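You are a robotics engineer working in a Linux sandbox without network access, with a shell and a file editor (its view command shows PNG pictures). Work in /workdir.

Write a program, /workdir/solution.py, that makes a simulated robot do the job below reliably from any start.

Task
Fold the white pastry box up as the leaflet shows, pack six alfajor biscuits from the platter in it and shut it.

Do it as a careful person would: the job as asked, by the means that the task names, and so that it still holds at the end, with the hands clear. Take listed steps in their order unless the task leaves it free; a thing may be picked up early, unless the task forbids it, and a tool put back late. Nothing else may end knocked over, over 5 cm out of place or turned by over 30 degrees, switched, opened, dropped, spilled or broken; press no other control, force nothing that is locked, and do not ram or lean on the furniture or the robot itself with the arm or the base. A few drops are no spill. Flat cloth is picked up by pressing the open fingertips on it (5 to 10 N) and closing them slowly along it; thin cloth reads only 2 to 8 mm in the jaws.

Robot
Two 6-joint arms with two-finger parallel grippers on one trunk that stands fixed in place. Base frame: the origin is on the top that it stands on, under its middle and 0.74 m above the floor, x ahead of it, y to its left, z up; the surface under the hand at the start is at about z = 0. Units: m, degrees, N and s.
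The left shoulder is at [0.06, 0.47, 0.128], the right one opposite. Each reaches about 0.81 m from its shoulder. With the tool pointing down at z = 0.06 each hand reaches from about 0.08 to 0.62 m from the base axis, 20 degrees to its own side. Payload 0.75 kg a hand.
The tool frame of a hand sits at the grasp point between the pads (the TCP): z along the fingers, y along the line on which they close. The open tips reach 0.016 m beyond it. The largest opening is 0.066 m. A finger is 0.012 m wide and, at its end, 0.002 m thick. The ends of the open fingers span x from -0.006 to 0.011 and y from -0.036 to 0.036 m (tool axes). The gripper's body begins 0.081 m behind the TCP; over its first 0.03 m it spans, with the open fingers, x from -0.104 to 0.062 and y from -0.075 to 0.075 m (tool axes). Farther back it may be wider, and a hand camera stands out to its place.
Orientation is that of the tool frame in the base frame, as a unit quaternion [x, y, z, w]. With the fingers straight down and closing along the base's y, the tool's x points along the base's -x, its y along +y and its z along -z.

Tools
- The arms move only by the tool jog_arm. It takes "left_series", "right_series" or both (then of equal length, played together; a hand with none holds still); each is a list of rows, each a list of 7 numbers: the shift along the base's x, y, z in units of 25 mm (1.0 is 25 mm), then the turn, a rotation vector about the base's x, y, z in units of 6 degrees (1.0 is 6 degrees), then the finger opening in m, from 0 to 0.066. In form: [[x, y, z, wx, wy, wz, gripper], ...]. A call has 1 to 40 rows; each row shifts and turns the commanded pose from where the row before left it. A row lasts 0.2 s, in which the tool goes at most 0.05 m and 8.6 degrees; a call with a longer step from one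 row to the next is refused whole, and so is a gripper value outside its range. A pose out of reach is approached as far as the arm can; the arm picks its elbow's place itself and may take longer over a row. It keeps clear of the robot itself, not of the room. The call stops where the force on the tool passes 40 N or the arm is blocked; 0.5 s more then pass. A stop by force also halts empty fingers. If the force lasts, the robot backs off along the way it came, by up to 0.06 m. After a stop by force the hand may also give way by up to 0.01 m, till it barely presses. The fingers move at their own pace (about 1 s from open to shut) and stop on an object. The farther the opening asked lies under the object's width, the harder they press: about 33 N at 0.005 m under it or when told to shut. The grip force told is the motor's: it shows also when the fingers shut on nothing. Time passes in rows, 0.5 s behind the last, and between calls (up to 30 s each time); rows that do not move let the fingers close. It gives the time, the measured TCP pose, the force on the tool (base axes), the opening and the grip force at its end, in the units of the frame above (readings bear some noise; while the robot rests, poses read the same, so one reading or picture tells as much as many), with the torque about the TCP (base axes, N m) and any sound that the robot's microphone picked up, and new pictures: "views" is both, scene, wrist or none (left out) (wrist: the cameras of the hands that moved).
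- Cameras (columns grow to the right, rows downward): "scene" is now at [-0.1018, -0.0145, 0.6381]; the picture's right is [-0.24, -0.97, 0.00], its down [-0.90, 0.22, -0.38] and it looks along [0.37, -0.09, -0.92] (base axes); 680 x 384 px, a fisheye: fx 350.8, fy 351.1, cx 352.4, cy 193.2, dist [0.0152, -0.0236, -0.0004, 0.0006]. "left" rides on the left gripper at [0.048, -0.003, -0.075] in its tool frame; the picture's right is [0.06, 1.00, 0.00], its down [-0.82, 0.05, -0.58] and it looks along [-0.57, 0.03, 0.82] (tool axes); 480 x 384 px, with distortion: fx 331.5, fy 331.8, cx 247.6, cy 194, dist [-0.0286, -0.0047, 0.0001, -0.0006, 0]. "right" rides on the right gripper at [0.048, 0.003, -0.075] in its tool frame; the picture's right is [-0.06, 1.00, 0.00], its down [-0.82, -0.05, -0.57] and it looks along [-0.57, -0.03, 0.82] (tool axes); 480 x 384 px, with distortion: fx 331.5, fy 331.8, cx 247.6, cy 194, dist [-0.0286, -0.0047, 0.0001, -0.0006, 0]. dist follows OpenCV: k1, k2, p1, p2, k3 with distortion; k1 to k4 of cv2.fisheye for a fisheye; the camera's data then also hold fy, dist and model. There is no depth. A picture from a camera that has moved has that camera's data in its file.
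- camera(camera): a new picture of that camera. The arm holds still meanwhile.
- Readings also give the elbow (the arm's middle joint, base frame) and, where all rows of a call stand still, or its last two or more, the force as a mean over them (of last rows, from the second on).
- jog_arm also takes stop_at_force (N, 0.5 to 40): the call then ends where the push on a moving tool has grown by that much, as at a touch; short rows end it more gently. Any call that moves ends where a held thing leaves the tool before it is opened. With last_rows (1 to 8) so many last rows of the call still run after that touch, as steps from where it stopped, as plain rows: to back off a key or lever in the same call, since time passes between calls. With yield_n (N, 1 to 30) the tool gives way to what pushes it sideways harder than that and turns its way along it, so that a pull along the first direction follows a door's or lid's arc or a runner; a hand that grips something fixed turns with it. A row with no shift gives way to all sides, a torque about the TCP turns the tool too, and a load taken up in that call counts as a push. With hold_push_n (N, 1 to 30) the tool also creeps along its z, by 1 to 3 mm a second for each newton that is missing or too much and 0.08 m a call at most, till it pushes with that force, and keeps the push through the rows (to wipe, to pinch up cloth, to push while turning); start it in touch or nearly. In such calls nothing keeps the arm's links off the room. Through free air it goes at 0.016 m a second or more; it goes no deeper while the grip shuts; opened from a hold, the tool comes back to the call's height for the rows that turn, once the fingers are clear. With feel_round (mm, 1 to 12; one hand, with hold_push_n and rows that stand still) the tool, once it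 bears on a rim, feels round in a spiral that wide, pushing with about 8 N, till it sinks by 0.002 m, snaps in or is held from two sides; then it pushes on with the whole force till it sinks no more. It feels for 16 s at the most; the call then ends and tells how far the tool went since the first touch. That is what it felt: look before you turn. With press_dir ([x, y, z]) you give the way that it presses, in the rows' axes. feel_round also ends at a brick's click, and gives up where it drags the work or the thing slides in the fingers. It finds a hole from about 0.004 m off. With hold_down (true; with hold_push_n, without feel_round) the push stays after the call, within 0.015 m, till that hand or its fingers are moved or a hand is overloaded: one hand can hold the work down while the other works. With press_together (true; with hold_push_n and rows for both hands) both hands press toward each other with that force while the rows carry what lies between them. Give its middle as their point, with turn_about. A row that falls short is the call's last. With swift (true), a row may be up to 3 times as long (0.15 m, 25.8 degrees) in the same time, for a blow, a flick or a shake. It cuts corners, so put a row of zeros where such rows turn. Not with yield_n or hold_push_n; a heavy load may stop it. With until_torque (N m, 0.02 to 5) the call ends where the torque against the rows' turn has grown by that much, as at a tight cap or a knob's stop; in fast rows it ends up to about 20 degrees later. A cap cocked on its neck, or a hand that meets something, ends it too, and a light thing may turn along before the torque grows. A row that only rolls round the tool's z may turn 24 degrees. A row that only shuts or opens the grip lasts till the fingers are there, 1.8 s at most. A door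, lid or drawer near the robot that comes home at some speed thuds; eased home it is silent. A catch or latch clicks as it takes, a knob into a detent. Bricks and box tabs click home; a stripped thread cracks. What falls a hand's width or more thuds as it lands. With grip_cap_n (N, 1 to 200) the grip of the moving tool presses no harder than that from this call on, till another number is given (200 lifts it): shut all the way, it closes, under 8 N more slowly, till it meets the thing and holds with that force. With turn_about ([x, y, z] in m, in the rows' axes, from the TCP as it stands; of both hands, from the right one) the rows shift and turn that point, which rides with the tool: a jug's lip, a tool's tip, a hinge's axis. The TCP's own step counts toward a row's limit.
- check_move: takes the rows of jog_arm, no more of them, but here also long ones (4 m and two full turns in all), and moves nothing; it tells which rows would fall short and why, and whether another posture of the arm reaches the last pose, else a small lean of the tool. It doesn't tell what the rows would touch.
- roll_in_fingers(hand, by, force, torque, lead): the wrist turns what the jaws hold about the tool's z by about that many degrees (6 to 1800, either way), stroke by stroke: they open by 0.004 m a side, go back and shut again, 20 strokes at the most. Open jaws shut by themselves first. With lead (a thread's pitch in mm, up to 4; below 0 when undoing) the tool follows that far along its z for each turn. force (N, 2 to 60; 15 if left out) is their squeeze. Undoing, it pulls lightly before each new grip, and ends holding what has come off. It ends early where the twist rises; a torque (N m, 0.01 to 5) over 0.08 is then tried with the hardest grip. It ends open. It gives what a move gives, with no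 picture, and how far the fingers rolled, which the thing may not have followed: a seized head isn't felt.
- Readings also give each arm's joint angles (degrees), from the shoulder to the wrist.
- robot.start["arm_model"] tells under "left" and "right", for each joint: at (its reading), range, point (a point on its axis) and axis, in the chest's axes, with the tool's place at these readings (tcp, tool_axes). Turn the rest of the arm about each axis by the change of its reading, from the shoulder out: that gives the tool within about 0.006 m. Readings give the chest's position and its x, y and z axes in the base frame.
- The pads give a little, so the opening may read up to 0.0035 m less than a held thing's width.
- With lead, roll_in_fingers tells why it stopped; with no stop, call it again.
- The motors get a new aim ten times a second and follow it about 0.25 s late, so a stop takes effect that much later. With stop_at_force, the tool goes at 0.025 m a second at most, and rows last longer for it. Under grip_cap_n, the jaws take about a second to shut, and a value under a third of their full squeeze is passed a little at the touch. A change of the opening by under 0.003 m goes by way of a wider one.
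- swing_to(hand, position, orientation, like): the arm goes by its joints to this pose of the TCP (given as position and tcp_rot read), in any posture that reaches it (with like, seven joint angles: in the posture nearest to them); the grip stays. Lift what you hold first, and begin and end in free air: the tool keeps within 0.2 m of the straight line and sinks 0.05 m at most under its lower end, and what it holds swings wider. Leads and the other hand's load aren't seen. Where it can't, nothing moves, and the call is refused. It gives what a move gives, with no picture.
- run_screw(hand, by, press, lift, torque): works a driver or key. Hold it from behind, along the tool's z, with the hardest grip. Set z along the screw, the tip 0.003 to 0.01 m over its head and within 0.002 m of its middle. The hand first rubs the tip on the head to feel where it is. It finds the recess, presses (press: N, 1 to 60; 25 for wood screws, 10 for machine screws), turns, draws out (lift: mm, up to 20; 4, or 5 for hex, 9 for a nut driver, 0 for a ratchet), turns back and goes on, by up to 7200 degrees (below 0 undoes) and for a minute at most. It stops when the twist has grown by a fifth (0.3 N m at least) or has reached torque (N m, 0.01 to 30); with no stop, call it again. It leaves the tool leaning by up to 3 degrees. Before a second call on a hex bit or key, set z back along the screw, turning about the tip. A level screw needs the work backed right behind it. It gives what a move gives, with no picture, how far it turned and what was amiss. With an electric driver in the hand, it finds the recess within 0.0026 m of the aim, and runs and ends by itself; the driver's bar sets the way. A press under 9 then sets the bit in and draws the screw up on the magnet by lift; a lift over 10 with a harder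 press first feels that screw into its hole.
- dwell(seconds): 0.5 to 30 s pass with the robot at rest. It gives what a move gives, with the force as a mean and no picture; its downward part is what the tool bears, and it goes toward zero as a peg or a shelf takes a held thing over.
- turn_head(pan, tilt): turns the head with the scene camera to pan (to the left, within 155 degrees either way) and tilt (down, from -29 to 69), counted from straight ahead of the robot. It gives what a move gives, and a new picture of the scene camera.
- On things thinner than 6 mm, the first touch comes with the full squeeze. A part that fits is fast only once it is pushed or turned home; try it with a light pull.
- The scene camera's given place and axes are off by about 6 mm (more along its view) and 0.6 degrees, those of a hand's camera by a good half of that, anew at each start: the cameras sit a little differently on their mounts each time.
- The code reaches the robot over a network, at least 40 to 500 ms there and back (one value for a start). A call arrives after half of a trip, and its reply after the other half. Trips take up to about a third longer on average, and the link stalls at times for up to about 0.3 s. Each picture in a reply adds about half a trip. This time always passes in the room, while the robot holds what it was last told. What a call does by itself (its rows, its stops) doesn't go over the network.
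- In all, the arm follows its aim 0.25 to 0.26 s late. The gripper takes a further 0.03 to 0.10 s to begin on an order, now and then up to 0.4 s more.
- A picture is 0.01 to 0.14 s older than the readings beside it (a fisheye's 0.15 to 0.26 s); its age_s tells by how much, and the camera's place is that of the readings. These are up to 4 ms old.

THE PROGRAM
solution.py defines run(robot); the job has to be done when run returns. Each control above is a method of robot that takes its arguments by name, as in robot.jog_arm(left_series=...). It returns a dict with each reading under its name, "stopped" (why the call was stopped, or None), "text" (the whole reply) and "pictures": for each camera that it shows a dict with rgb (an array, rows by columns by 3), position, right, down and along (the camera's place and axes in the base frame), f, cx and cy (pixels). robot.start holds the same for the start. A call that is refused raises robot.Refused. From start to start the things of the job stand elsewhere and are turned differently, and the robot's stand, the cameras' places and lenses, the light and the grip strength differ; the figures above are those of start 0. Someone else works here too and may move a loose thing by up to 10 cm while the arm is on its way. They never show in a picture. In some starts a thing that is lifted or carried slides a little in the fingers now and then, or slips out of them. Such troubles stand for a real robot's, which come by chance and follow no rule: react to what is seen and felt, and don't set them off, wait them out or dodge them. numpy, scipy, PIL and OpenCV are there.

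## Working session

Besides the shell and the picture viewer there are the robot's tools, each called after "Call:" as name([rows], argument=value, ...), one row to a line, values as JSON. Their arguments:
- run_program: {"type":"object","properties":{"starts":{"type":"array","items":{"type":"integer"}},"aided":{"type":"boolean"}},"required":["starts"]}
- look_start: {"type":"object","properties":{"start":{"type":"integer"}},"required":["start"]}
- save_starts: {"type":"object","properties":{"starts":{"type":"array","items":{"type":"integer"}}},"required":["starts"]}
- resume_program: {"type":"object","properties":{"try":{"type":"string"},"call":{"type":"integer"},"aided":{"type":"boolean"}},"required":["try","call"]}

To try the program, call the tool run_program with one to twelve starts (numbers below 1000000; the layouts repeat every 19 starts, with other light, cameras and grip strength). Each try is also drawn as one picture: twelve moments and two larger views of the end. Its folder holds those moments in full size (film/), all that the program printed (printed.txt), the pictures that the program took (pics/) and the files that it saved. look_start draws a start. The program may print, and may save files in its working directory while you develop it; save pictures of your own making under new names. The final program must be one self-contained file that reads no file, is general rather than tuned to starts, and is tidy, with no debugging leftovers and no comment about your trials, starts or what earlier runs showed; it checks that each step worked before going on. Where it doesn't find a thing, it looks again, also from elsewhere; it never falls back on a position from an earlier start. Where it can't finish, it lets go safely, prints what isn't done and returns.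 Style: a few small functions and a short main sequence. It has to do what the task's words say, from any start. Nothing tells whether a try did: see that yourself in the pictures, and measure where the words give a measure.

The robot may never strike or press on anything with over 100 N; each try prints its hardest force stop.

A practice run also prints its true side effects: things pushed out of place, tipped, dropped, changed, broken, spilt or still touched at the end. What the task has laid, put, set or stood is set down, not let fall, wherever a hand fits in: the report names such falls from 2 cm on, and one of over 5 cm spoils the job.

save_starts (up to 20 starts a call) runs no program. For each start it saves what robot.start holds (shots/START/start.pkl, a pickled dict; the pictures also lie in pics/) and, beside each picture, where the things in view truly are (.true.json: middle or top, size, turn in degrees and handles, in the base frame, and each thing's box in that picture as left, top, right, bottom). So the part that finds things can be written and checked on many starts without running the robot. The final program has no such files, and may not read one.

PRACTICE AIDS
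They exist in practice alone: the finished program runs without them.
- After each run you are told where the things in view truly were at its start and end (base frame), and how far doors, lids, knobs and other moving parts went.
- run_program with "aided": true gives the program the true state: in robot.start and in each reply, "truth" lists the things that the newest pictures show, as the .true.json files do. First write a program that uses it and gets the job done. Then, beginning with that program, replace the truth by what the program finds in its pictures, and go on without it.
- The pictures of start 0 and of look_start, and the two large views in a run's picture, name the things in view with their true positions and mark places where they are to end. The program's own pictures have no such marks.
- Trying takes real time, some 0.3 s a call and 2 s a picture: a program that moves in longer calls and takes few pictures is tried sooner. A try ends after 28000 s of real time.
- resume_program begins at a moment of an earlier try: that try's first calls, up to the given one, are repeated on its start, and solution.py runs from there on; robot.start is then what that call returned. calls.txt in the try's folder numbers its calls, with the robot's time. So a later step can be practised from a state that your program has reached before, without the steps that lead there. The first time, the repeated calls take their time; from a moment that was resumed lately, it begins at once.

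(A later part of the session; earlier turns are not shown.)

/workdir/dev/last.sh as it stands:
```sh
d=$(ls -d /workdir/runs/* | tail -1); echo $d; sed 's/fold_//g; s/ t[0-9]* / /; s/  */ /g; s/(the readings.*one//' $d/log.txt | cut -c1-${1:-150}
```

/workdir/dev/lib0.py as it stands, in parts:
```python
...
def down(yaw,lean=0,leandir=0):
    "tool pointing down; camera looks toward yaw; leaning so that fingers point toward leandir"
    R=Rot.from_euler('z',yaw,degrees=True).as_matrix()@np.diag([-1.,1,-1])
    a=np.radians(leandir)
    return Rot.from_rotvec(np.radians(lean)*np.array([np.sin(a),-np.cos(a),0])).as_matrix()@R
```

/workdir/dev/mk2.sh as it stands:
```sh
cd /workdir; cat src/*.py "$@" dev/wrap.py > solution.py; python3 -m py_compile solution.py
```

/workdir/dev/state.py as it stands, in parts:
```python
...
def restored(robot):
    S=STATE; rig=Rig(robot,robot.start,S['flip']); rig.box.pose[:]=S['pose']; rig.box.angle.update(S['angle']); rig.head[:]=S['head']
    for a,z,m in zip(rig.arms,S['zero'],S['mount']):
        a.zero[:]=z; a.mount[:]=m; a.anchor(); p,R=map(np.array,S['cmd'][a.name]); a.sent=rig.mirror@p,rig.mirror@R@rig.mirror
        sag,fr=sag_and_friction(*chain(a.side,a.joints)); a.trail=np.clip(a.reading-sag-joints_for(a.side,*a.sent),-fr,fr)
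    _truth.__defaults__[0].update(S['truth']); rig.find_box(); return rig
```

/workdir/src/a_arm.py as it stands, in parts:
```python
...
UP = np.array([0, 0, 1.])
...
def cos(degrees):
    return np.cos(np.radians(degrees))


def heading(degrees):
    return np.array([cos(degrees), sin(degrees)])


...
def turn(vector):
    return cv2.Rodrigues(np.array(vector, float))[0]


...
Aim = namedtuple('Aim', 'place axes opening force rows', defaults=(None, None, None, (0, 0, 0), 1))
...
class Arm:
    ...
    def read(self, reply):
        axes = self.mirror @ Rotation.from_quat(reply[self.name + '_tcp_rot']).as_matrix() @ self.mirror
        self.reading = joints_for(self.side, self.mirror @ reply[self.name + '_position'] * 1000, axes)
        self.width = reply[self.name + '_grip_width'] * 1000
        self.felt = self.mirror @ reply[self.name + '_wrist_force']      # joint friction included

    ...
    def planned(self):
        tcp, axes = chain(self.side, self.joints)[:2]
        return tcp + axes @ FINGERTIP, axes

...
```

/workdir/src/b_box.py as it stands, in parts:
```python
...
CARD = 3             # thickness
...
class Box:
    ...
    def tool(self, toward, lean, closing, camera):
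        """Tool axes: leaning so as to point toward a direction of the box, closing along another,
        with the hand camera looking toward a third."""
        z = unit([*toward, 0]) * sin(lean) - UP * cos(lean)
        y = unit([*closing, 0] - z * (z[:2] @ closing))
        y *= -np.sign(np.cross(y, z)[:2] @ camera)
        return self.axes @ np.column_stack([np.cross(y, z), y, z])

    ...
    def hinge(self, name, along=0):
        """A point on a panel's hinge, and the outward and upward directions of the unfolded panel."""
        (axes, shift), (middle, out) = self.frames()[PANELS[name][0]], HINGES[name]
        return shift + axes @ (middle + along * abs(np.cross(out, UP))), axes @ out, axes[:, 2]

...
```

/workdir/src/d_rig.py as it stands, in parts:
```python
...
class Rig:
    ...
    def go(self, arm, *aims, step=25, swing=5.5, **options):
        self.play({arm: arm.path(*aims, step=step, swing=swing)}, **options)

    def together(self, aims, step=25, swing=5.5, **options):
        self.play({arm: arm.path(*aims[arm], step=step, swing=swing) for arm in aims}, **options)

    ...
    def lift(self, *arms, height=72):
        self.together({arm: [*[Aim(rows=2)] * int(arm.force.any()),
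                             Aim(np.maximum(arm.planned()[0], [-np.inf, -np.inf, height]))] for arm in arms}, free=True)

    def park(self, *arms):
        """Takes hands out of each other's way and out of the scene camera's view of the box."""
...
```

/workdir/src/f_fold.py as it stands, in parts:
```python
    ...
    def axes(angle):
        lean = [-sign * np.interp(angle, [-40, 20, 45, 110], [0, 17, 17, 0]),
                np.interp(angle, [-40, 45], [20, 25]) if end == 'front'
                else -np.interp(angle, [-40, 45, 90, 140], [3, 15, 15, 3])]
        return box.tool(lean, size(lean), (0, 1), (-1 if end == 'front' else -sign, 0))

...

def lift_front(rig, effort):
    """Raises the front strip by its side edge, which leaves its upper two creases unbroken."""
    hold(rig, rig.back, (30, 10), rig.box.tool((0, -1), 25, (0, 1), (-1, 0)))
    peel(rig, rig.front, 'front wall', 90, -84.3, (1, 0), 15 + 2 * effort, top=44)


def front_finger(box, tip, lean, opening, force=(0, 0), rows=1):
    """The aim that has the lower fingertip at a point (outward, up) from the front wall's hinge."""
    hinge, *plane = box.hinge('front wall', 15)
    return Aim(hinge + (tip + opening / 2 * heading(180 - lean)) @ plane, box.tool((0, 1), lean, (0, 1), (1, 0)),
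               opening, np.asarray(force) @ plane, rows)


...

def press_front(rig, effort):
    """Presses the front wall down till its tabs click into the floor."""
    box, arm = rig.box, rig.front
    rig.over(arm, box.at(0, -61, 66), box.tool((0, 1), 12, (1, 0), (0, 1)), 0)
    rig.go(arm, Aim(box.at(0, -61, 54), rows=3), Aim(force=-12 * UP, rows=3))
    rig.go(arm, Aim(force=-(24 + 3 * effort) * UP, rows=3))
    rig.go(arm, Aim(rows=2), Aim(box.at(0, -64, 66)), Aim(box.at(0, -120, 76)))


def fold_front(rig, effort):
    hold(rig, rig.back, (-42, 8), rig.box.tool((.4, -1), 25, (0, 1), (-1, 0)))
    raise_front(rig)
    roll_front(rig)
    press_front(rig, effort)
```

```bash
cd /workdir; cat src/c_see.py; cat dev/wrap.py
```

```text
# ---------------------------------------------------------------- seeing

POLE = [[-.16 * z, 0, z, 46 if z == 0 else 30] for z in range(0, 500, 25)]
HAND_CAMERA, HAND_CAMERA_AXIS = np.array([48, 0, -75.]), np.array([-.574, 0, .818])     # in the tool frame
FINGER_AREAS = [[(0, 145), (152, 96), (178, 160), (95, 384), (0, 384)],
                [(480, 150), (370, 96), (338, 160), (430, 384), (480, 384)]]


class View:
    """A picture with its camera. The correction (shift and turn) is shared by all pictures of a camera."""

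    def __init__(self, picture, mirror, correction, arms, carrier=None):
        self.lens, self.correction, self.carrier = picture, correction, carrier
        self.eye = mirror @ picture['position'] * 1000
        self.axes = mirror @ np.column_stack([picture['right'], picture['down'], picture['along']])
        self.rgb = cv2.GaussianBlur(picture['rgb'].astype(np.float32), (0, 0), .6) + 4
        self.blue = self.rgb[..., 2]
        self.open = np.ones(self.blue.shape, np.float32)
        self.screens = np.array(POLE + [ball for arm in arms if arm is not carrier for ball in arm.bulk()])
        if carrier:
            self.reading = carrier.reading
            tcp, axes = chain(carrier.side, self.reading)[:2]
            self.eye, self.axes = (self.eye - tcp) @ axes, axes.T @ self.axes
            cv2.fillPoly(self.open, np.int32(FINGER_AREAS), 0)

    def on_mount(self):
        return self.eye + self.correction[:3], turn(self.correction[3:]) @ self.axes

    def camera(self):
        """Place and axes of the camera in the base frame."""
        eye, axes = self.on_mount()
        if not self.carrier:
            return eye, axes
        tcp, tool = chain(self.carrier.side, self.reading + self.carrier.zero)[:2]
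        return tcp + tool @ eye, tool @ axes

    def pixels(self, points, camera=None):
        eye, axes = camera or self.camera()
        x, y, z = np.moveaxis((points - eye) @ axes, -1, 0)
        lens, k = self.lens, self.lens['dist']
        radius = np.hypot(x, y) + 1e-9
        if lens['model'] == 'fisheye':
            angle = np.arctan2(radius, z)
            scale = angle * np.polyval([*k[3::-1], 1], angle**2) / radius
            x, y = x * scale, y * scale
        else:
            z = np.maximum(z, radius / 2)
            x, y, square = x / z, y / z, (radius / z)**2
            scale = np.polyval([k[4], k[1], k[0], 1], square) + 2 * (k[2] * y + k[3] * x)
            x, y = x * scale + k[3] * square, y * scale + k[2] * square
        return np.stack([lens['f'] * x + lens['cx'], lens['fy'] * y + lens['cy']], -1)

    def shows(self, points):
        """Which points are in the picture and not behind the robot."""
        eye = self.camera()[0]
        rays, shown = unit(points - eye), sample(self.open, self.pixels(points), 'constant') > .99
        for *centre, radius in self.screens:
            along = rays @ (centre - eye)
            shown &= (along < 0) | (size(centre - eye)**2 - along**2 > radius**2)
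        return shown

    def contrast(self, points, across, camera=None):
        """How much brighter it is one step before the points than one step beyond them, all told."""
        inner, outer = (sample(self.blue, self.pixels(points + s * across, camera)) for s in (-1, 1))
        return np.clip(np.log(inner / outer), -.5, .5).sum(-1)

    def drops(self, points, across, reach, camera=None):
        """The fall in brightness across the edge at each point, in steps from -reach to reach pixels."""
        pixels = self.pixels(points, camera)
        normals = unit(self.pixels(points + .2 * across, camera) - pixels)
        steps = np.arange(-reach - .75, reach + .76, .25)
        profile = sample(self.blue, pixels[:, None] + steps[:, None] * normals[:, None])
        inner, outer = profile[:, :-6], profile[:, 6:]
        level = cv2.blur(profile, (17, 1))[:, 3:-3]
        return (inner - outer) / np.maximum(level, .3 * np.median(profile)), steps[3:-3], pixels, normals

    def match(self, points, across, reach, camera=None):
        """Which points have an edge within reach, where in the picture, and its normal."""
        drops, steps, pixels, normals = self.drops(points, across, reach, camera)
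        best = (drops * (1 - .4 * (steps / reach)**2)).argmax(1)
        rows = np.arange(len(points))
        for _ in range(3):
            near = np.clip(best[:, None] + [-1, 0, 1], 0, len(steps) - 1)
            best = near[rows, drops[rows[:, None], near].argmax(1)]
        found = (drops[rows, best] > .1) & (abs(steps[best]) < reach)
        return found, (pixels + steps[best, None] * normals)[found], normals[found]

    def from_above(self, middle, half, cell):
        """A level square of points around the middle, the picture laid on them, and which are in sight."""
        steps = np.arange(-half, half + cell, cell)
        points = np.stack(np.meshgrid(steps, steps, 0, indexing='ij'), -1)[:, :, 0] + middle
        pixels = self.pixels(points).astype(np.float32)
        top = cv2.remap(self.rgb, pixels, None, cv2.INTER_LINEAR, borderMode=cv2.BORDER_REPLICATE)
        return points, top, self.shows(points)


def sample(image, pixels, mode='nearest'):
    return map_coordinates(image, [pixels[..., 1], pixels[..., 0]], order=1, mode=mode)


def visible_edges(box, view):
    points, across, panels = box.edges(view.camera()[0])
    shown = view.shows(points) & view.shows(points + 6 * across)
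    return points[shown], across[shown], panels[shown]


def edge_misses(box, view, reach):
    """Pairs the box's rims with edges in the picture; gives a function for their distances in pixels."""
    points, across, _ = visible_edges(box, view)
    if not len(points):
        return lambda: np.zeros(0)
    found, pixels, normals = view.match(points, across, reach)
    local = (points[found] - box.at(0, 0, 0)) @ box.axes
    return lambda: ((view.pixels(local @ box.axes.T + box.at(0, 0, 0)) - pixels) * normals).sum(1)


def finger_rims():
    """Points on the outlines of the open fingers in the tool frame, and the way from each into the finger."""
    rows = []
    for s in (-1, 1):
        for start, way, out, steps in (((6.9, 33 * s, 17), (-1, 0, 0), (0, -s, 1), (2, 3.4, 4.8, 6.2, 7.6)),
                                       ((6.9, 35.5 * s, 17), (.235, .306 * s, -1), (1, 0, 1), (2, 4, 6, 9, 12, 15)),
                                       ((-2.7, 33 * s, 17), (-.337, .087 * s, -1), (0, -s, 0), (2, 5, 8, 12, 16, 20))):
            normal = unit(np.cross(way, start - HAND_CAMERA))
            rows += [[*start + t * np.array(way), *-normal * np.sign(normal @ out)] for t in steps]
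    return np.hsplit(np.array(rows), 2)


FINGER_RIMS, INTO_FINGERS = finger_rims()


def finger_misses(view, reach, weight=1):
    """As edge_misses, for the fingers in a hand camera's picture."""
    found, pixels, normals = view.match(FINGER_RIMS, INTO_FINGERS, reach, view.on_mount())
    return lambda: np.tile(((view.pixels(FINGER_RIMS[found], view.on_mount()) - pixels) * normals).sum(1), weight)


def seek(array, spread, score):
    """Adjusts an array in place by a narrowing random search for the best score(width of the search)."""
    random = np.random.default_rng(0)
    for width in (1.3, .7, .4, .2, .1):
        trials, scores = [array.copy(), *random.normal(array, spread * width, (300, len(array)))], []
        for array[:] in trials:
            scores.append(score(width))
        array[:] = trials[np.argmax(scores)]


def solve(unknowns, misses, scale):
    """Adjusts arrays in place so that the misses vanish; unknowns lists (array, expected value, its spread)."""
    def residuals():
        return np.concatenate([miss() for miss in misses])
    cells = [(array, i) for array, _, _ in unknowns for i in range(len(array))]
    spread = np.concatenate([spread for _, _, spread in unknowns])
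    start, columns = residuals(), []
    for (array, i), nudge in zip(cells, spread * 1e-4):
        array[i] += nudge
        columns.append((residuals() - start) * 1e4)
        array[i] -= nudge
    slope, step = np.array(columns).T, np.zeros(len(cells))
    off = np.concatenate([array - expected for array, expected, _ in unknowns]) / spread
    for _ in range(4):
        weights = .4 / scale / (1 + ((start + slope @ step) / scale)**2)
        step = -np.linalg.solve(slope.T * weights @ slope + np.eye(len(cells)), slope.T * weights @ start + off)
    for (array, i), change in zip(cells, step * spread):
        array[i] += change


def edge_share(box, view, reach=2):
    """The share of the box's edges that the picture shows where they should be."""
    return (abs(edge_misses(box, view, reach)()) < reach / 2).sum() / max(40, len(visible_edges(box, view)[0]))


def track(box, view, reaches=(5, 3, 2, 2)):
    """Fits the box's pose to the picture. Gives the share of its edges that then agree."""
    for reach in reaches:
        solve([(box.pose, box.pose.copy(), [10, 10, 4])], [edge_misses(box, view, reach)], reach / 3)
    return edge_share(box, view)


def gauge(box, view, name, angles):
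    """Sets a panel to the angle that best explains the edges in the picture, and gives that angle."""
    scores = []
    for box.angle[name] in angles:
        points, across, _ = visible_edges(box, view)
        scores.append((np.clip(view.drops(points, across, 1)[0].max(1), 0, .4) - .13).sum())
    box.angle[name] = float(angles[np.argmax(scores)])
    return box.angle[name]


def search(box, view):
    """Puts the box where its silhouette best covers pale card and leaves wood around it."""
    cell, margin = 4, 85
    grid, top, shown = view.from_above([220, 0, 0], 560, cell)
    tint = np.log(top[..., 0] / top[..., 2])
    table = shown & (abs(grid[..., 0] - 170) < 190) & (abs(grid[..., 1]) < 380)
    wood = np.percentile(tint[table], 75)
    bright = np.clip(top[..., 2] / np.median(top[table & (abs(tint - wood) < .1), 2]), 0, 1)
    pale = np.clip((wood - .24 - tint) / .12, -1, 1)
    evidence = np.float32(np.where(pale > 0, pale * (2 * bright - 1), pale) * shown)
    eye, best = view.camera()[0], (-np.inf, None)
    evidence = cv2.copyMakeBorder(evidence, *[margin] * 4, cv2.BORDER_CONSTANT)
    for yaw in range(0, 360, 3):
        box.pose[2] = yaw
        mask = np.zeros((2 * margin + 1, 2 * margin + 1), np.uint8)
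        for (axes, shift), (_, outline) in zip(box.frames().values(), PANELS.values()):
            rays = shift + outline @ axes[:, :2].T - eye
            shadow = (eye - rays * eye[2] / rays[:, 2:])[:, :2] - box.pose[:2]
            cv2.fillPoly(mask, [np.round(shadow[:, ::-1] / cell + margin).astype(np.int32)], 1)
        border = cv2.dilate(mask, np.ones((9, 9))) - mask
        scores = cv2.matchTemplate(evidence, np.float32(mask / mask.sum() - border / border.sum()), cv2.TM_CCORR)
        if scores.max() > best[0]:
            best = scores.max(), [*grid.reshape(-1, 3)[scores.argmax(), :2], yaw]
    box.pose[:] = best[1]
    return best[0]


def find_biscuits(view, middle=(220, 0, 26), half=400, cell=1.5):
    """Biscuit tops at the middle's height: rows of x, y, z and how clear a circle each is, the clearest first."""
    grid, top, shown = view.from_above(middle, half, cell)
    along_x, along_y = np.gradient(cv2.GaussianBlur(np.log(top[..., 2]), (0, 0), 1 / cell), cell)
    slope = along_x + 1j * along_y
    field = slope**2 / (abs(slope)**2 + .035**2) * shown
    steps = np.arange(-int(26 / cell), int(26 / cell) + 1) * cell
    offsets = steps[:, None] + 1j * steps
    ring = np.exp(-(abs(offsets) - 20)**2 / 3)
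    ring = ring / ring.sum() * np.exp(2j * np.angle(offsets))
    score = cv2.filter2D(field.real, -1, ring.real) + cv2.filter2D(field.imag, -1, ring.imag)
    peaks = (score == cv2.dilate(score, np.ones(ring.shape))) & (score > .2)
    weight = np.maximum(score, 0)**6
    centres = cv2.blur(grid * weight[..., None], (3, 3))[peaks] / cv2.blur(weight, (3, 3))[peaks, None]
    return np.column_stack([centres, score[peaks]])[np.argsort(-score[peaks])]



# ======== development harness ========
import os, sys, pickle, traceback
from scipy.spatial import cKDTree
np.set_printoptions(suppress=True,linewidth=250,precision=1)
FAKE='FAKE' in os.environ; _TXT=[]; _NOTES=[]
def say(*a): _TXT.append(' '.join(str(x) for x in a))
_v=lambda v,d=0:'('+' '.join(f'{x:.{d}f}' for x in v).replace('-0 ','0 ')+')'
def note(*a): _NOTES.append((len(_W.log)-1,*a))
def _bx(x,y,z,st=12):
    g=[np.linspace(a,b,max(2,int(abs(b-a)/st)+2)) for a,b in (x,y,z)]; P=np.stack(np.meshgrid(*g,indexing='ij'),-1).reshape(-1,3)
    return P[(np.isin(P[:,0],x))|(np.isin(P[:,1],y))|(np.isin(P[:,2],z))]
_BODY=np.vstack([_bx((-28,35),(-75,75),(-81,-111)),_bx((-30,30),(-36,36),(-111,-225)),_bx((-104,-28),(-22,22),(-81,-135)),_bx((38,62),(-10,10),(-66,-88))])
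def _fing(g):
    o=[]
    for z in np.linspace(16,-80,25):
        f=lambda *v:np.interp(-z,[-16,40,80],v)
        o+=[(x,s*(g/2+y),z) for s in(-1,1) for x in (f(-1.5,-12,-23),f(10,21,33)) for y in (f(0,4.5,9),f(2,18,30))]
    return np.array(o)
def _cloud(a,q,g):
    p,R,P,A=chain(a.side,q); t=np.linspace(0,1,16)[:,None]; d=unit(P[3]-P[2]); u=unit(np.cross(d,[0,0,1])); v=np.cross(d,u)
    arm=np.vstack([P[2]+(P[3]-P[2])*t+30*w for w in (u,-u,v,-v)])
    return np.vstack([_BODY@R.T+p,arm]),_fing(g)@R.T+p
_LIM=np.radians([[-175,175],[-104,70],[-88,88],[-175,175],[-105,126],[-175,175]])
def _check(G,paths,free):
    n=max(map(len,paths.values())); worst={}; fr=G.box.frames()
    def mark(k,v,lim,i):
        if v<lim and v<worst.get(k,(1e9,))[0]: worst[k]=(v,i)
    last={a:a.joints for a in G.arms}
    for i in range(n):
        C=[]
        for a in G.arms:
            if a in paths: p,R,g=paths[a][min(i,len(paths[a])-1)][:3]; q=joints_for(a.side,p-R@FINGERTIP,R)
            else: q,g=a.joints,a.opening
            b,f=_cloud(a,q,g); C.append(np.vstack([b,f])); k='F' if a.side>0 else 'K'
            if a not in paths: continue
            mark(k+' jump',-np.degrees(abs(q-last[a]).max()),-20,i); last[a]=q
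            mark(k+' reach',606-size(chain(a.side,q)[2][3]-[60,470*a.side,128]),20,i); mark(k+' q5',np.degrees(q[4]),15,i)
            m=np.degrees(np.minimum(q-_LIM[:,0],_LIM[:,1]-q)); mark(k+f' lim{m.argmin()+1}',m.min(),4,i)
            mark(k+' table',b[:,2].min(),20,i)
            mark(k+' pole',(np.hypot(b[:,0]+.16*b[:,2],b[:,1])-28).min(),15,i)
            mark(k+' base',np.hypot(b[:len(_BODY),0]-60,b[:len(_BODY),1]-470*a.side).min()-92,15,i)
            if G.mirror[1,1]<0: c=C[-1]; mark(k+' leaflet',.8*(397+.29*(235+c[:,1])+.71*c[:,2]-c[:,0]+(c[:,1]<-290)*999).min(),12,i)
            for nm,(R,t) in fr.items():
                o=PANELS[nm][1]; lo,hi=[*o.min(0),0],[*o.max(0),3]
                l=(b-t)@R; mark(f'{k} {nm}',size(l-np.clip(l,lo,hi)).min(),10,i)
                if free and i>2 and R[2,2]<.99: l=(f-t)@R; mark(f'{k} finger {nm}',size(l-np.clip(l,lo,hi)).min(),4,i)
        mark('hands',cKDTree(C[0]).query(C[1])[0].min(),20,i)
    G.worst=worst
    if worst: say('   !!',', '.join(f'{k} {v:.0f}@{i}/{n}' for k,(v,i) in worst.items()))
_ab=lambda n:{'far wing':'FWg','near wing':'NWg'}.get(n) or ''.join(w[0] for w in n.split()).upper()
def _truth(G,r,state={}):
    "true box pose and angles in the planning frame"
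    T={x['name'][17:]:x for x in r.get('truth',[]) if x['name'].startswith('white pastry box')}; f=G.mirror[1,1]; old=dict(state)
    for n,x in T.items():
        n=n.replace('lid ','').replace('left','far' if f>0 else 'near').replace('right','near' if f>0 else 'far')
        if 'now' in x: state[n]=x['now']
    A=[];B=[]
    if '' in T: A.append(0); B.append(complex(*T['']['centre'][:2])); state['tilt']=T['']['tilt']
    for n,h in (('front wall',-66.5j),('back wall',66.8j),('left side',-89),('right side',89),('lid',116.8j),('lid flap',239.3j),('wall top',-116.5j)):
        if n in T and T[n]['pivot'][2]<.003: A.append(h); B.append(complex(*T[n]['pivot'][:2]))
    if len(A)>1:
        A=np.array(A); B=np.array(B)*1000; a=np.angle(((B-B.mean())*(A-A.mean()).conj()).sum()); c=B.mean()-A.mean()*np.exp(1j*a)
        state['pose']=np.array([c.real,c.imag*f,(np.degrees(a) if f>0 else 180-np.degrees(a))%360])
    news=' '.join(f'{_ab(n)}={v:.0f}' for n,v in state.items() if n!='pose' and round(v)!=round(old.get(n,0)))
    if 'pose' in state and abs(state['pose']-old.get('pose',0)).max()>1.2: news+=f" B{_v(state['pose'])}"
    elif 'pose' in old: state['pose']=old['pose'] if len(A)<2 else state['pose']
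    return state,news
def _caller():
    return '>'.join(f.name for f in traceback.extract_stack()[:-2] if f.name not in('run','go','together','main','attempt','step') and f.name[0] not in '<_')[-24:]
_play0=Rig.play
def _play(G,paths,free=False,**k):
    if FAKE: _check(G,paths,free)
    bad=''
    try: _play0(G,paths,free,**k)
    except Trouble as e: bad=str(e); raise
    finally:
        r=G.reply; s=f"{len(_W.log)-1} t{r['time']:.0f} {_caller()}"
        for a in paths:
            p=a.planned()[0]; s+=f" {'F' if a.side>0 else 'K'}{_v(p)} e{_v(a.measured()[0]-p,1)} f{_v(G.mirror@r[a.name+'_wrist_force'])} g{a.width:.0f}"
        say(s,bad,r.get('heard',''),'|',_truth(G,r)[1])
Rig.play=_play
_view0=Rig.view
def _view(G,arm=None):
    v=_view0(G,arm); st,news=_truth(G,_W.log[-1][2])
    note('view',arm.side if arm else 0,dict(flip=G.mirror[1,1],pose=G.box.pose.copy(),angle=dict(G.box.angle),head=G.head.copy(),zero=[a.zero.copy() for a in G.arms],mount=[a.mount.copy() for a in G.arms],truth=dict(st)))
    if news: say('   seen |',news)
    return v
Rig.view=_view
_find0=Rig.find_box
def _find(G,*a,**k):
    old=G.box.pose.copy(); v=_find0(G,*a,**k); st=_truth(G,_W.log[-1][2])[0]; d=G.box.pose-st.get('pose',G.box.pose); d[2]=wrap(d[2])
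    say(f'{len(_W.log)-1}    box',_v(G.box.pose),'moved',_v(G.box.pose-old,1),'err',_v(d,1),'share %.2f'%edge_share(G.box,G.scene)); return v
Rig.find_box=_find
class _Log:
    def __init__(s,robot):
        s._r=robot; s.start=robot.start; s.Refused=robot.Refused; s.log=[('start',{},robot.start)]
    def __getattr__(s,name):
        f=getattr(s._r,name)
        def g(**k):
            r=f(**k); s.log.append((name,k,r)); return r
        return g
def print(*a): say('PRINT',*a)
_run=run
def run(robot):
    w=globals()['_W']=_Log(robot)
    try: _run(w)
    except Exception: say(traceback.format_exc()[-400:])
    finally:
        def slim(r):
            r=dict(r); r.pop('text',None)
            if 'pictures' in r: r['pictures']={c:{**p,'rgb':cv2.imencode('.png',np.ascontiguousarray(p['rgb']))[1]} for c,p in r['pictures'].items()}
            return r
        if not FAKE: pickle.dump([(n,k,slim(r)) for n,k,r in w.log],open('log.pkl','wb')); pickle.dump(_NOTES,open('notes.pkl','wb'))
        open('log.txt','w').write('\n'.join(_TXT)+'\n')
```

```bash
cd /workdir; for s in 13 14; do echo == $s; awk '/## fold_front 0/{f=1} f{print; n++} n>22{exit}' runs/044_start$s/log.txt | sed 's/fold_//g; s/ t[0-9]* / /; s/  */ /g; s/(the readings.*one//' | cut -c1-170; done; ls runs/044_start13 runs/044_start13/film | head -30
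```

```text
== 13
## front 0
183 front>hold>over K(269 -147 10) e(0.1 1.1 1.6) f(1 2 5) g0 | 
184 front>hold K(269 -147 3) e(-1.2 0.5 0.8) f(4 0 27) g0 | 
185 ld_front>curl_front>over F(244 6 14) e(-1.2 -0.4 0.0) f(1 -2 3) g66 | 
186 front>curl_front F(244 -1 7) e(0.3 0.5 1.3) f(-8 30 14) g66 | 
187 front>curl_front F(244 -39 63) e(0.2 1.2 -5.5) f(-4 15 3) g66 | WT=20 IW=56
188 front>curl_front F(245 8 20) e(1.0 1.7 -1.3) f(0 -2 4) g66 | FW=1 WT=5 IW=25
189 front>curl_front F(243 -75 84) e(1.9 0.4 1.4) f(-4 13 -1) g36 | FW=61 WT=14 IW=42
190 front>curl_front F(244 4 93) e(0.7 1.3 -1.6) f(4 -7 -2) g36 | FW=27 WT=7 IW=26
191 front>roll_front F(215 39 34) e(0.7 0.5 -0.1) f(0 -1 5) g0 | 
192 front>roll_front F(213 -68 88) e(0.7 0.1 -2.0) f(-4 12 -2) g0 | FS=84 FW=70 NFE=86 WT=12 IW=36
193 front>roll_front F(214 -45 77) e(-0.0 -2.4 3.2) f(4 -10 2) g52 | FW=69 NFE=85 IW=38
194 front>roll_front F(213 -87 46) e(0.3 1.9 -5.1) f(2 -2 7) g56 | FFE=88 FW=83 NFE=89 WT=19 IW=88
195 front>roll_front F(213 -93 38) e(-1.4 3.0 -14.0) f(-2 9 2) g49 | FS=85 FFE=89 FW=87 NS=85 WT=17 IW=110
196 front>roll_front F(213 -91 30) e(-2.4 2.6 -18.7) f(-2 7 0) g45 | FS=87 FW=86 NS=87 WT=13 IW=115 B(230 -136 178)
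197 front>roll_front F(213 -88 23) e(-2.3 2.7 -17.1) f(-1 3 2) g38 | FS=88 FW=88 NS=88 IW=126
198 front>roll_front F(213 -85 18) e(-2.1 0.9 -13.4) f(-1 5 2) g33 | FFE=90 FW=89 NFE=90 WT=11 IW=133
199 front>roll_front F(213 -80 14) e(-2.2 -1.4 -11.2) f(-2 5 0) g28 | FS=89 FW=90 NS=89 WT=13 IW=136
200 front>roll_front F(213 -75 12) e(-1.4 -3.4 -9.1) f(-1 6 -7) g28 | WT=15 IW=135 B(230 -133 177)
201 front>roll_front F(213 -75 12) e(-1.5 -3.2 -9.0) f(-2 8 -6) g27 | 
202 front>roll_front F(213 -75 12) e(-0.9 -1.3 -7.4) f(2 -12 -5) g32 | FW=89 WT=13 IW=130 B(229 -130 174)
203 d_front>press_front>over F(209 -69 25) e(0.0 0.0 0.0) f(-6 17 -7) g28 stopped in row 8 (right hand): the force on the tool passed its limit at 40 N  | FS=90 FW=90 T=1
PRINT front: stopped in row 8 (right hand): the force on the tool passed its limit at 40 N 
== 14
## front 0
143 front>hold>over K(270 -147 10) e(-1.1 -0.1 0.1) f(2 1 4) g0 | 
144 front>hold K(270 -147 3) e(-0.8 0.5 2.8) f(2 -2 33) g0 | NS=82
145 ld_front>curl_front>over F(238 4 14) e(-0.2 -0.1 1.2) f(2 -3 4) g66 | 
146 front>curl_front F(239 -3 7) e(0.3 -0.1 1.0) f(-4 20 12) g66 | 
147 front>curl_front F(240 -40 63) e(-0.1 2.6 -9.4) f(-4 15 -1) g66 | WT=34 IW=18 FW=13
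148 front>curl_front F(238 7 20) e(0.0 0.5 -0.6) f(1 -1 4) g66 | WT=13 IW=5 FW=-0
149 front>curl_front F(241 -76 84) e(1.9 0.5 0.4) f(-4 14 -1) g37 | FS=84 FFE=86 WT=23 IW=10 FW=68
150 front>curl_front F(238 3 93) e(0.3 -1.0 -0.4) f(4 -10 -1) g37 | FFE=84 WT=14 IW=6 FW=31
151 front>roll_front F(208 36 34) e(0.4 -0.4 -0.0) f(0 -2 4) g0 | 
152 front>roll_front F(211 -71 88) e(-0.2 0.5 -1.3) f(-3 13 -1) g0 | FS=83 FFE=87 WT=20 IW=8 FW=77 NFE=87
153 front>roll_front F(210 -47 77) e(-0.1 -2.3 0.0) f(4 -12 -0) g52 | FFE=88 IW=9 FW=79 NFE=88
154 front>roll_front F(211 -90 46) e(-1.1 0.9 -4.9) f(0 -3 8) g56 | FS=87 FFE=96 WT=76 IW=19 FW=90 NFE=96
155 front>roll_front F(211 -95 38) e(-1.6 3.0 -11.4) f(-2 11 3) g49 | FS=90 FFE=91 WT=98 IW=22 FW=89 NFE=91 NS=90
156 front>roll_front F(211 -94 30) e(-2.3 4.8 -15.9) f(-3 11 2) g44 | FFE=90 IW=44 NFE=90
157 front>roll_front F(211 -91 23) e(-2.8 4.1 -16.4) f(-3 13 3) g38 | WT=97 IW=56
158 front>roll_front F(211 -87 18) e(-2.7 1.1 -11.7) f(-2 11 2) g30 | IW=62
159 front>roll_front F(211 -83 14) e(-2.2 -1.5 -6.6) f(-2 11 1) g21 | WT=84 IW=81
161 front>roll_front F(211 -78 12) e(-0.9 -1.7 -7.8) f(2 -9 1) g10 click, click | WT=81 IW=98 FW=90 NS=89
162 front>roll_front F(211 -78 12) e(-1.0 -1.2 -7.8) f(-1 3 -0) g8 | WT=82 IW=99
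163 front>roll_front F(211 -78 12) e(1.7 -2.3 -3.3) f(-1 2 -6) g31 | IW=97
164 d_front>press_front>over F(226 -79 66) e(2.7 -3.5 4.8) f(1 -9 3) g0 | 
165 front>press_front F(226 -79 54) e(0.1 -0.0 1.4) f(2 -10 19) g0 | 
runs/044_start13:
calls.txt
film
film.png
log.pkl
log.txt
notes.pkl
pics
printed.txt
solution.py

runs/044_start13/film:
00_0s.png
01_34s.png
02_70s.png
03_94s.png
04_140s.png
05_204s.png
06_261s.png
07_328s.png
08_423s.png
09_448s.png
10_517s.png
11_525s.png
```

```bash
cd /workdir; ls runs/044_start13/*.py 2>/dev/null; grep -n "def curl_front" -A32 runs/044_start13/solution.py 2>/dev/null | head -70
```

```text
runs/044_start13/solution.py
926:def curl_front(rig, push):
927-    """Pushes on the end of the front strip till it curls up at its creases, and raises it."""
928-    def finger(tip, lean=12, opening=66, **options):
929-        return front_finger(rig.box, -15, np.array(tip), lean, opening, **options)
930-
931-    def curled(wall, bend, push, lift, rows=1):
932-        end = wall + 2 * bend
933-        return finger(50 * heading(wall) + 6.9 * heading(wall + bend) + 46.1 * heading(end) - [0, CARD / 2],
934-                      force=lift * heading(end + 90) - push * heading(end), rows=rows)
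935-    arm = rig.front
936-    rig.over(arm, *finger((110, 5.5))[:3])
937-    rig.go(arm, *[finger((r, -1.5), force=(0, -3), rows=2) for r in (108, 103)], curled(0, 0, push, -8, rows=4))
938-    rig.go(arm, *[curled(min(8, a), a, push * min(1, 20 / a), 4) for a in (4, 8, 13, 18, 23, 28, 34)])
939-    rig.go(arm, finger((100, 53.5), rows=3), finger((114, 28.5), 20), finger((110, 4.5), 25, rows=3))
940-    rig.go(arm, finger((90, 5.5), 25, rows=3),
941-           *[finger(r * heading(a), 25, opening, force=3 * heading(a + 90)) for a, r, opening in
942-             ((8, 82, 66), (14, 78, 66), (22, 76, 66), (32, 76, 60), (44, 76, 52), (56, 76, 44), (68, 76, 36), (80, 76, 36))])
943-    rig.go(arm, *[finger(r * heading(a), 25, 36) for a, r in ((65, 78), (50, 84), (42, 100), (42, 125))])
944-    rig.box.angle.update({'front wall': 30, 'wall top': 15, 'inner wall': 15})
945-
946-
947-def roll_front(rig):
948-    """One finger keeps the front wall up while the other rolls the inner wall over the ears and down."""
949-    def at(wall, over, opening, lean, force, radius, rows=1):
950-        normal, closing = heading(wall + over + 90), heading(180 - lean)
951-        tip = (50 * heading(wall) + 6.9 * heading(wall + over / 2) + radius * heading(wall + over)
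952-               - normal * (CARD / 2 + 2 * max(0, normal @ closing)))
953-        opening = (CARD / 2 - tip[0]) / cos(lean) if opening is None else opening
954-        push = force * normal if over <= 90 else (-2, force * normal[1] - 2)
955-        return front_finger(rig.box, 15, tip - opening * closing, lean, opening, push, rows)
956-    arm, (_, out, up) = rig.front, rig.box.hinge('front wall')
957-    rig.go(arm, at(45, 0, 0, 25, 0, 70, rows=4), at(18, 0, 0, 25, 0, 58), free=True)
958-    rig.go(arm, *[at(a, 0, 0, 25, 3, r) for a, r in ((22, 35), (30, 22), (42, 22), (54, 22), (66, 24), (78, 28), (90, 30))])
```

```bash
cd /workdir; python3 - <<'E'
s=open('src/f_fold.py').read()
i=s.index('def lift_front'); 
s=s[:i]+'''def front_finger(box, tip, lean, opening=0, force=(0, 0), rows=1):
    """The aim that has the lower fingertip at a point (outward, up) from the front wall's hinge."""
    hinge, *plane = box.hinge('front wall', -45)
    return Aim(hinge + (tip + opening / 2 * heading(180 - lean)) @ plane, box.tool((0, 1), lean, (0, 1), (1, 0)),
               opening, np.asarray(force) @ plane, rows)


def raise_front(rig):
    """The back hand tips the tray by its far side, so that the front hand gets under the strip and swings it up."""
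    def tipped(angle, opening=0, force=0, rows=1):
        heel, tilt = box.at(0, 66.8, 0), turn(np.radians(-angle) * box.axes[:, 0])
        return Aim(heel + tilt @ (box.at(-90, 22, 28) - heel) + angle * UP,
                   tilt @ box.tool((0, -1), 22, (1, 0), (0, 1)), opening, -force * UP, rows)

    def under(wall, lean):
        return front_finger(box, 103 * heading(wall) - 26 * heading(106 - lean) + [2, 0], lean)
    box, front, back = rig.box, rig.front, rig.back
    rig.over(back, *tipped(0, 40)[:3])
    rig.go(back, tipped(0, rows=6))
    rig.go(back, tipped(11, rows=5))
    rig.over(front, *front_finger(box, np.array([118, 24]), 45)[:3])
    rig.go(front, front_finger(box, np.array([90, 22]), 45, rows=3), under(30, 45))
    rig.together({front: [under(a, 45) for a in (33, 36, 39, 42)], back: [tipped(0, rows=4), tipped(0, force=8)]})
    for a in np.linspace(42, 78, 7)[1:].reshape(2,3): rig.go(front, *[under(a, np.interp(a, [42, 78], [45, 25])) for a in a])


def roll_front(rig):
    """One finger keeps the front wall up while the other rolls the inner wall over the ears and down."""
    def at(over, opening, lean, force, radius, rows=1):
        normal, closing = heading(180 + over), heading(180 - lean)
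        tip = (50 * heading(90) + 6.9 * heading(90 + over * max(.5, 1 - over / 240)) + radius * heading(90 + over)
               - normal * (CARD / 2 + 2 * max(0, normal @ closing)))
        opening = (CARD / 2 - tip[0]) / cos(lean) if opening is None else opening
        push = force * normal if over <= 90 else (-2, force * normal[1] - 2)
        return front_finger(rig.box, tip - opening * closing, lean, opening, push, rows)
    arm, (_, out, up) = rig.front, rig.box.hinge('front wall')
    rig.go(arm, at(0, 52, 25, 0, 18, rows=5))
    for over in range(15, 91, 15): rig.go(arm, at(over, 56, 25, 4, np.interp(over, [40, 90], [18, 36])))
    for over, lean, force in ((105, 22, 5), (120, 18, 6), (135, 14, 8), (150, 10, 10), (165, 6, 12), (180, 3, 0)):
        rig.go(arm, at(over, None, lean, force, 37, rows=2))
    rig.go(arm, Aim(opening=3, force=-2 * out - 2 * up, rows=3))
    rig.go(arm, Aim(opening=30, rows=4))
    rig.box.angle.update({'front wall': 90, 'wall top': 80, 'inner wall': 99})


'''+s[s.index('def press_front'):s.index('def fold_front')]+'''def fold_front(rig, effort):
    raise_front(rig)
    roll_front(rig)
    rig.together({rig.back: [Aim(opening=30, rows=4)]})
    rig.lift(*rig.arms)
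    press_front(rig, effort)
'''
open('src/f_fold.py','w').write(s)
open('dev/y1.py','w').write('''

def run(robot):
    rig=restored(robot); rig.over(rig.front,np.array([280,100,100.]),rig.front.planned()[1],40); rig.over(rig.back,np.array([280,-250,100.]),rig.back.planned()[1],40)
    fold_front(rig,0)
''')
E
bash dev/mk2.sh dev/state.py dev/y1.py; cat dev/fake3.py; python3 dev/fake3.py 044 13 181 2>&1 | cut -c1-150 | tail -50
```

```text
"dry run of a resume experiment: python3 dev/fake3.py RUN START CALL"
import sys; a=sys.argv[1:]; sys.argv[1:]=[]; sys.path.insert(0,'/workdir/dev'); import geo
exec(open('/workdir/dev/fake2.py').read()); calls[0]=9
L=geo.load(int(a[0]),int(a[1])); r=dict(L[int(a[2])][2]); r['pictures']={**L[0][2]['pictures']}; r.pop('truth',None)
f=Fake(r); f.cmd={n:tuple(map(np.array,S.STATE['cmd'][n])) for n in f.cmd}; S.run(f); L=S._TXT
for i,l in enumerate(L):
    if '!!' in l or 'Error' in l or 'PRINT' in l: print(l,'  <<',L[i+1].split('e(')[0][:60] if i+1<len(L) else '')
   !! F lim6 -3@55/60   << 8 t496 d_front>raise_front>over F(274 46 26) 
   !! F lim6 -5@3/5, F jump -358@3/5   << 10 t499 fold_front>raise_front F(273 -6 48) 
   !! hands 14@1/2   << 21 t511 fold_front>roll_front F(272 -90 31) 
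   !! hands 6@1/2   << 22 t512 fold_front>roll_front F(272 -88 25) 
   !! hands 5@1/2   << 23 t513 fold_front>roll_front F(272 -84 20) 
   !! hands 4@0/2   << 24 t514 fold_front>roll_front F(272 -80 16) 
   !! hands 5@1/2   << 25 t515 fold_front>roll_front F(272 -75 14) 
   !! hands 5@0/3   << 26 t517 fold_front>roll_front F(272 -75 14) 
   !! hands 5@0/4   << 27 t518 fold_front>roll_front F(272 -75 14) 
   !! hands 5@0/4   << 28 t520 fold_front K(316 -161 28) 
   !! hands 4@0/3, F reach 11@2/3   << 29 t521 fold_front>lift F(272 -75 72) 
   !! F reach 14@0/17, hands 4@0/17   << 30 t525 d_front>press_front>over F(227 -76 66) 
   !! hands 7@1/6   << 31 t527 fold_front>press_front F(227 -76 54) 
   !! hands 7@0/3   << 32 t528 fold_front>press_front F(227 -76 54) 
   !! hands 7@0/7   << 33 t530 fold_front>press_front F(228 -18 76) 
```

```bash
cd /workdir; sed -i "s/box.hinge('front wall', -45)/box.hinge('front wall', 10)/" src/f_fold.py; bash dev/mk2.sh dev/state.py dev/y1.py; python3 dev/fake3.py 044 13 181 2>&1 | cut -c1-150 | tail -50; echo; sed -i "s/box.tool((0, 1), lean, (0, 1), (1, 0)),/box.tool((0, 1), lean, (0, 1), (-1, 0)),/" src/f_fold.py;  bash dev/mk2.sh dev/state.py dev/y1.py; python3 dev/fake3.py 044 13 181 2>&1 | cut -c1-150 | tail -50
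```

```text
   !! F lim6 -4@55/60   << 8 t496 d_front>raise_front>over F(219 47 26) 
   !! F lim6 -4@3/5   << 10 t499 fold_front>raise_front F(218 -5 48) 
   !! F jump -340@0/3   << 11 t500 fold_front>raise_front F(218 -26 66) 
   !! hands 10@16/17   << 30 t525 d_front>press_front>over F(227 -76 66) 
   !! hands 7@1/6   << 31 t527 fold_front>press_front F(227 -76 54) 
   !! hands 7@0/3   << 32 t528 fold_front>press_front F(227 -76 54) 
   !! hands 7@0/7   << 33 t530 fold_front>press_front F(228 -18 76) 

   !! hands 6@9/17   << 29 t516 d_front>press_front>over F(227 -76 66) 
   !! hands 7@1/6   << 30 t518 fold_front>press_front F(227 -76 54) 
   !! hands 7@0/3   << 31 t519 fold_front>press_front F(227 -76 54) 
   !! hands 7@0/7   << 32 t521 fold_front>press_front F(228 -18 76) 
```

```bash
cd /workdir; python3 - <<'E'
s=open('src/f_fold.py').read()
s=s.replace("    rig.lift(*rig.arms)\n    press_front","    rig.lift(*rig.arms)\n    rig.park(rig.back)\n    press_front")
open('src/f_fold.py','w').write(s)
E
bash dev/mk2.sh dev/state.py dev/y1.py; python3 dev/fake3.py 044 13 181 2>&1 | cut -c1-150 | tail -5
```

```text
(no output)
```

Call:
resume_program(try="044_start13", call=181, aided=true)

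```text
start 13: the program ran to its end; ended at 531 s after 33 calls; force stops 0; side effects: wj box front is still touched; wj box inner is still touched; wj box lid is still touched; picture: runs/050_start13/film.png
truly, at the start (base frame, m): white pastry box middle [0.158, 0.119, 0.002], turned -115.0 degrees; alfajor biscuit middle [0.219, -0.205, 0.017], turned 58.0 degrees; white pastry box inside top [0.16, 0.119, 0.003], turned -115.0 degrees; alfajor biscuit middle [0.235, -0.132, 0.017], turned 8.0 degrees; alfajor biscuit middle [0.161, -0.117, 0.017], turned -92.0 degrees; alfajor biscuit middle [0.146, -0.189, 0.017], turned -42.0 degrees; alfajor biscuit middle [0.072, -0.173, 0.017], turned -142.0 degrees; alfajor biscuit middle [0.088, -0.101, 0.017], turned 168.0 degrees; white pastry box lid middle [0.32, 0.043, 0.002], turned to -0.0 degrees (shut 90.0, open 0.0); white pastry box right lid wing middle [0.279, -0.051, 0.002], turned to 0.0 degrees (shut 90.0, open 0.0); white pastry box back wall middle [0.241, 0.08, 0.002], turned to -0.0 degrees (shut 90.0, open 0.0); white pastry box lid flap middle [0.394, 0.009, 0.002], turned to 0.0 degrees (shut 90.0, open 0.0); white pastry box right back ear middle [0.193, -0.023, 0.002], turned to 0.0 degrees (shut 90.0, open 0.0); white pastry box left lid wing middle [0.366, 0.136, 0.002], turned to 0.0 degrees (shut 90.0, open 0.0); white pastry box left back ear middle [0.289, 0.184, 0.002], turned to 0.0 degrees (shut 90.0, open 0.0); white pastry box right side middle [0.11, 0.016, 0.002], turned to -0.0 degrees (shut 90.0, open 0.0)
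truly, at the end (base frame, m): white pastry box middle [0.174, 0.028, 0.047], turned 90.0 degrees; alfajor biscuit middle [0.219, -0.205, 0.017], turned 58.0 degrees; white pastry box inside top [0.172, 0.028, 0.048], turned 90.0 degrees; alfajor biscuit middle [0.235, -0.132, 0.017], turned 8.0 degrees; alfajor biscuit middle [0.161, -0.117, 0.017], turned -92.0 degrees; alfajor biscuit middle [0.146, -0.189, 0.017], turned -42.0 degrees; alfajor biscuit middle [0.072, -0.173, 0.017], turned -142.0 degrees; alfajor biscuit middle [0.088, -0.101, 0.017], turned 168.0 degrees; white pastry box inner wall middle [0.228, 0.026, 0.081], turned to 104.4 degrees (shut 90.0, open 0.0); white pastry box front wall middle [0.237, 0.026, 0.079], turned to 89.5 degrees (shut 90.0, open 0.0); white pastry box wall top middle [0.231, 0.025, 0.105], turned to 70.4 degrees (shut 90.0, open 0.0); white pastry box right front ear middle [0.234, 0.086, 0.083], turned to 89.6 degrees (shut 90.0, open 0.0); white pastry box left side middle [0.171, -0.063, 0.067], turned to 89.1 degrees (shut 90.0, open 0.0); white pastry box right side middle [0.171, 0.116, 0.077], turned to 89.3 degrees (shut 90.0, open 0.0); white pastry box left back ear middle [0.106, -0.034, 0.061], turned to 85.5 degrees (shut 90.0, open 0.0); white pastry box right back ear middle [0.097, 0.091, 0.067], turned to 66.6 degrees (shut 90.0, open 0.0)
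truly, parts that move: white pastry box lid turns from 90 (shut) to 0 (open) degrees: -0 at the start, -0 to -0 on the way, -0 at the end; white pastry box right lid wing turns from 90 (shut) to 0 (open) degrees: 0 at the start, 0 to 0.5 on the way, 0.5 at the end; white pastry box back wall turns from 90 (shut) to 0 (open) degrees: -0 at the start, -0 to 5 on the way, 0.1 at the end; white pastry box lid flap turns from 90 (shut) to 0 (open) degrees: 0 at the start, 0 to 0.5 on the way, 0.5 at the end; white pastry box right back ear turns from 90 (shut) to 0 (open) degrees: 0 at the start, 0 to 85.1 on the way, 66.6 at the end; white pastry box left lid wing turns from 90 (shut) to 0 (open) degrees: 0 at the start, 0 to 0.4 on the way, 0.4 at the end; white pastry box left back ear turns from 90 (shut) to 0 (open) degrees: 0 at the start, 0 to 86.1 on the way, 85.5 at the end; white pastry box right side turns from 90 (shut) to 0 (open) degrees: -0 at the start, -0 to 92 on the way, 89.3 at the end
```

```bash
cd /workdir; bash dev/last.sh
```

```text
/workdir/runs/050_start13
 seen | B(231 -139 180)
1 box (227 -138 179) moved (0.9 -0.7 -0.1) err (-4.0 0.3 -1.0) share 0.65
2 over F(280 100 100) e(-1.8 -4.8 12.3) f(-6 9 -2) g40 | 
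3 over K(280 -250 100) e(-1.4 1.6 3.8) f(-7 -6 -1) g40 | 
4 d_front>raise_front>over K(317 -162 28) e(0.7 -0.4 0.2) f(2 1 4) g40 | 
5 front>raise_front K(317 -162 28) e(-2.0 0.5 -2.4) f(-3 -2 2) g2 | FS=90 B(228 -139 180)
6 front>raise_front K(317 -168 47) e(0.5 1.2 -0.5) f(7 6 -2) g2 | BW=5 T=11
7 d_front>raise_front>over F(220 46 26) e(-0.0 0.0 0.0) f(1 -1 2) g0 | 
8 front>raise_front F(220 7 30) e(-0.2 2.7 -2.1) f(-5 11 3) g0 | FS=91 BW=4 FW=2 WT=1
9 front>raise_front F(219 -6 48) e(0.7 1.4 -1.5) f(0 0 -6) g0 K(317 -162 28) e(-2.3 -1.4 -2.6) f(-3 -4 10) g2 | FS=92 FFE=88 BW=0 FW=32 T=2 WT=8 IW=7 
10 front>raise_front F(219 -26 66) e(-1.3 1.1 -0.3) f(-5 10 -0) g0 | FS=90 FW=52 T=1
11 front>raise_front F(219 -52 77) e(-0.4 1.8 0.2) f(-3 12 -1) g0 | FW=69 T=0 NFE=86
12 front>roll_front F(219 -45 65) e(0.1 0.6 1.7) f(5 -10 0) g52 | FFE=89 FW=84 NFE=88 WT=5 IW=4
13 front>roll_front F(219 -50 65) e(-1.2 1.0 -0.6) f(-3 11 1) g56 | FFE=90 FW=89 NFE=90 WT=4
14 front>roll_front F(218 -56 63) e(-0.1 2.5 -1.7) f(-4 15 2) g55 | FFE=92 FW=91 NFE=91 WT=10 IW=7
15 front>roll_front F(218 -63 61) e(-0.4 2.1 -1.6) f(-5 17 3) g55 | FFE=110 NFE=97 WT=25 IW=10
16 front>roll_front F(218 -72 59) e(-0.3 3.6 -4.9) f(-6 18 2) g55 | FFE=113 NFE=98 WT=48
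17 front>roll_front F(218 -81 53) e(0.5 2.9 -1.1) f(-5 19 5) g55 | FFE=116 FW=92 NFE=99 WT=55 IW=14 B(228 -145 182)
18 front>roll_front F(218 -88 45) e(1.6 1.4 2.5) f(-5 13 8) g56 | FFE=113 FW=91 NFE=100 WT=56 IW=29
19 front>roll_front F(218 -92 38) e(1.0 1.5 -3.7) f(-3 12 4) g47 | FFE=90 FW=90 NS=89 NFE=94 WT=87 IW=26
20 front>roll_front F(218 -90 31) e(-1.1 -1.3 -1.3) f(-3 10 4) g42 | FW=88 NS=90 NFE=90 WT=97 IW=28
21 front>roll_front F(218 -88 25) e(-1.3 -1.8 -1.7) f(-3 10 5) g36 | IW=43 B(228 -144 181)
22 front>roll_front F(218 -84 20) e(-1.2 -1.4 -1.9) f(-3 11 3) g29 | FW=89 WT=98 IW=57 B(228 -143 181)
23 front>roll_front F(218 -80 16) e(-1.3 -3.8 1.3) f(-3 9 2) g22 | WT=97 IW=62 B(228 -140 180)
24 front>roll_front F(218 -75 14) e(-1.2 -5.9 3.7) f(-4 10 1) g21 | WT=96 IW=63 B(227 -138 179)
25 front>roll_front F(218 -75 14) e(-1.2 -5.6 3.7) f(-3 10 0) g21 | IW=64
26 front>roll_front F(218 -75 14) e(-0.5 -3.4 3.5) f(-2 3 -3) g30 | IW=61
27 front K(317 -162 28) e(-0.2 1.3 -0.0) f(-1 -1 -7) g30 | FW=88 WT=94 IW=56 B(229 -130 178)
28 front>lift F(218 -75 72) e(1.9 -1.0 -1.1) f(1 -3 -5) g30 K(317 -162 72) e(-0.3 0.2 -0.9) f(0 0 -8) g30 | T=9 WT=92 IW=54
29 front>park K(280 -370 150) e(-0.5 0.1 -0.1) f(5 4 -1) g40 | T=10
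30 d_front>press_front>over F(228 -77 66) e(-1.5 0.8 1.2) f(-2 2 1) g17 | FW=89 T=16 WT=86 IW=78
31 front>press_front F(228 -77 54) e(-0.8 6.0 -15.9) f(-1 0 4) g17 | T=8 WT=85 IW=80
32 front>press_front F(228 -77 54) e(-2.2 10.3 -31.2) f(0 -2 7) g17 | T=0 WT=84 IW=81 B(170 -75 91)
33 front>press_front F(229 -18 76) e(1.0 -1.3 -1.1) f(6 -12 0) g11 | FS=89 FW=90 T=7 NS=89 WT=70 IW=104
```

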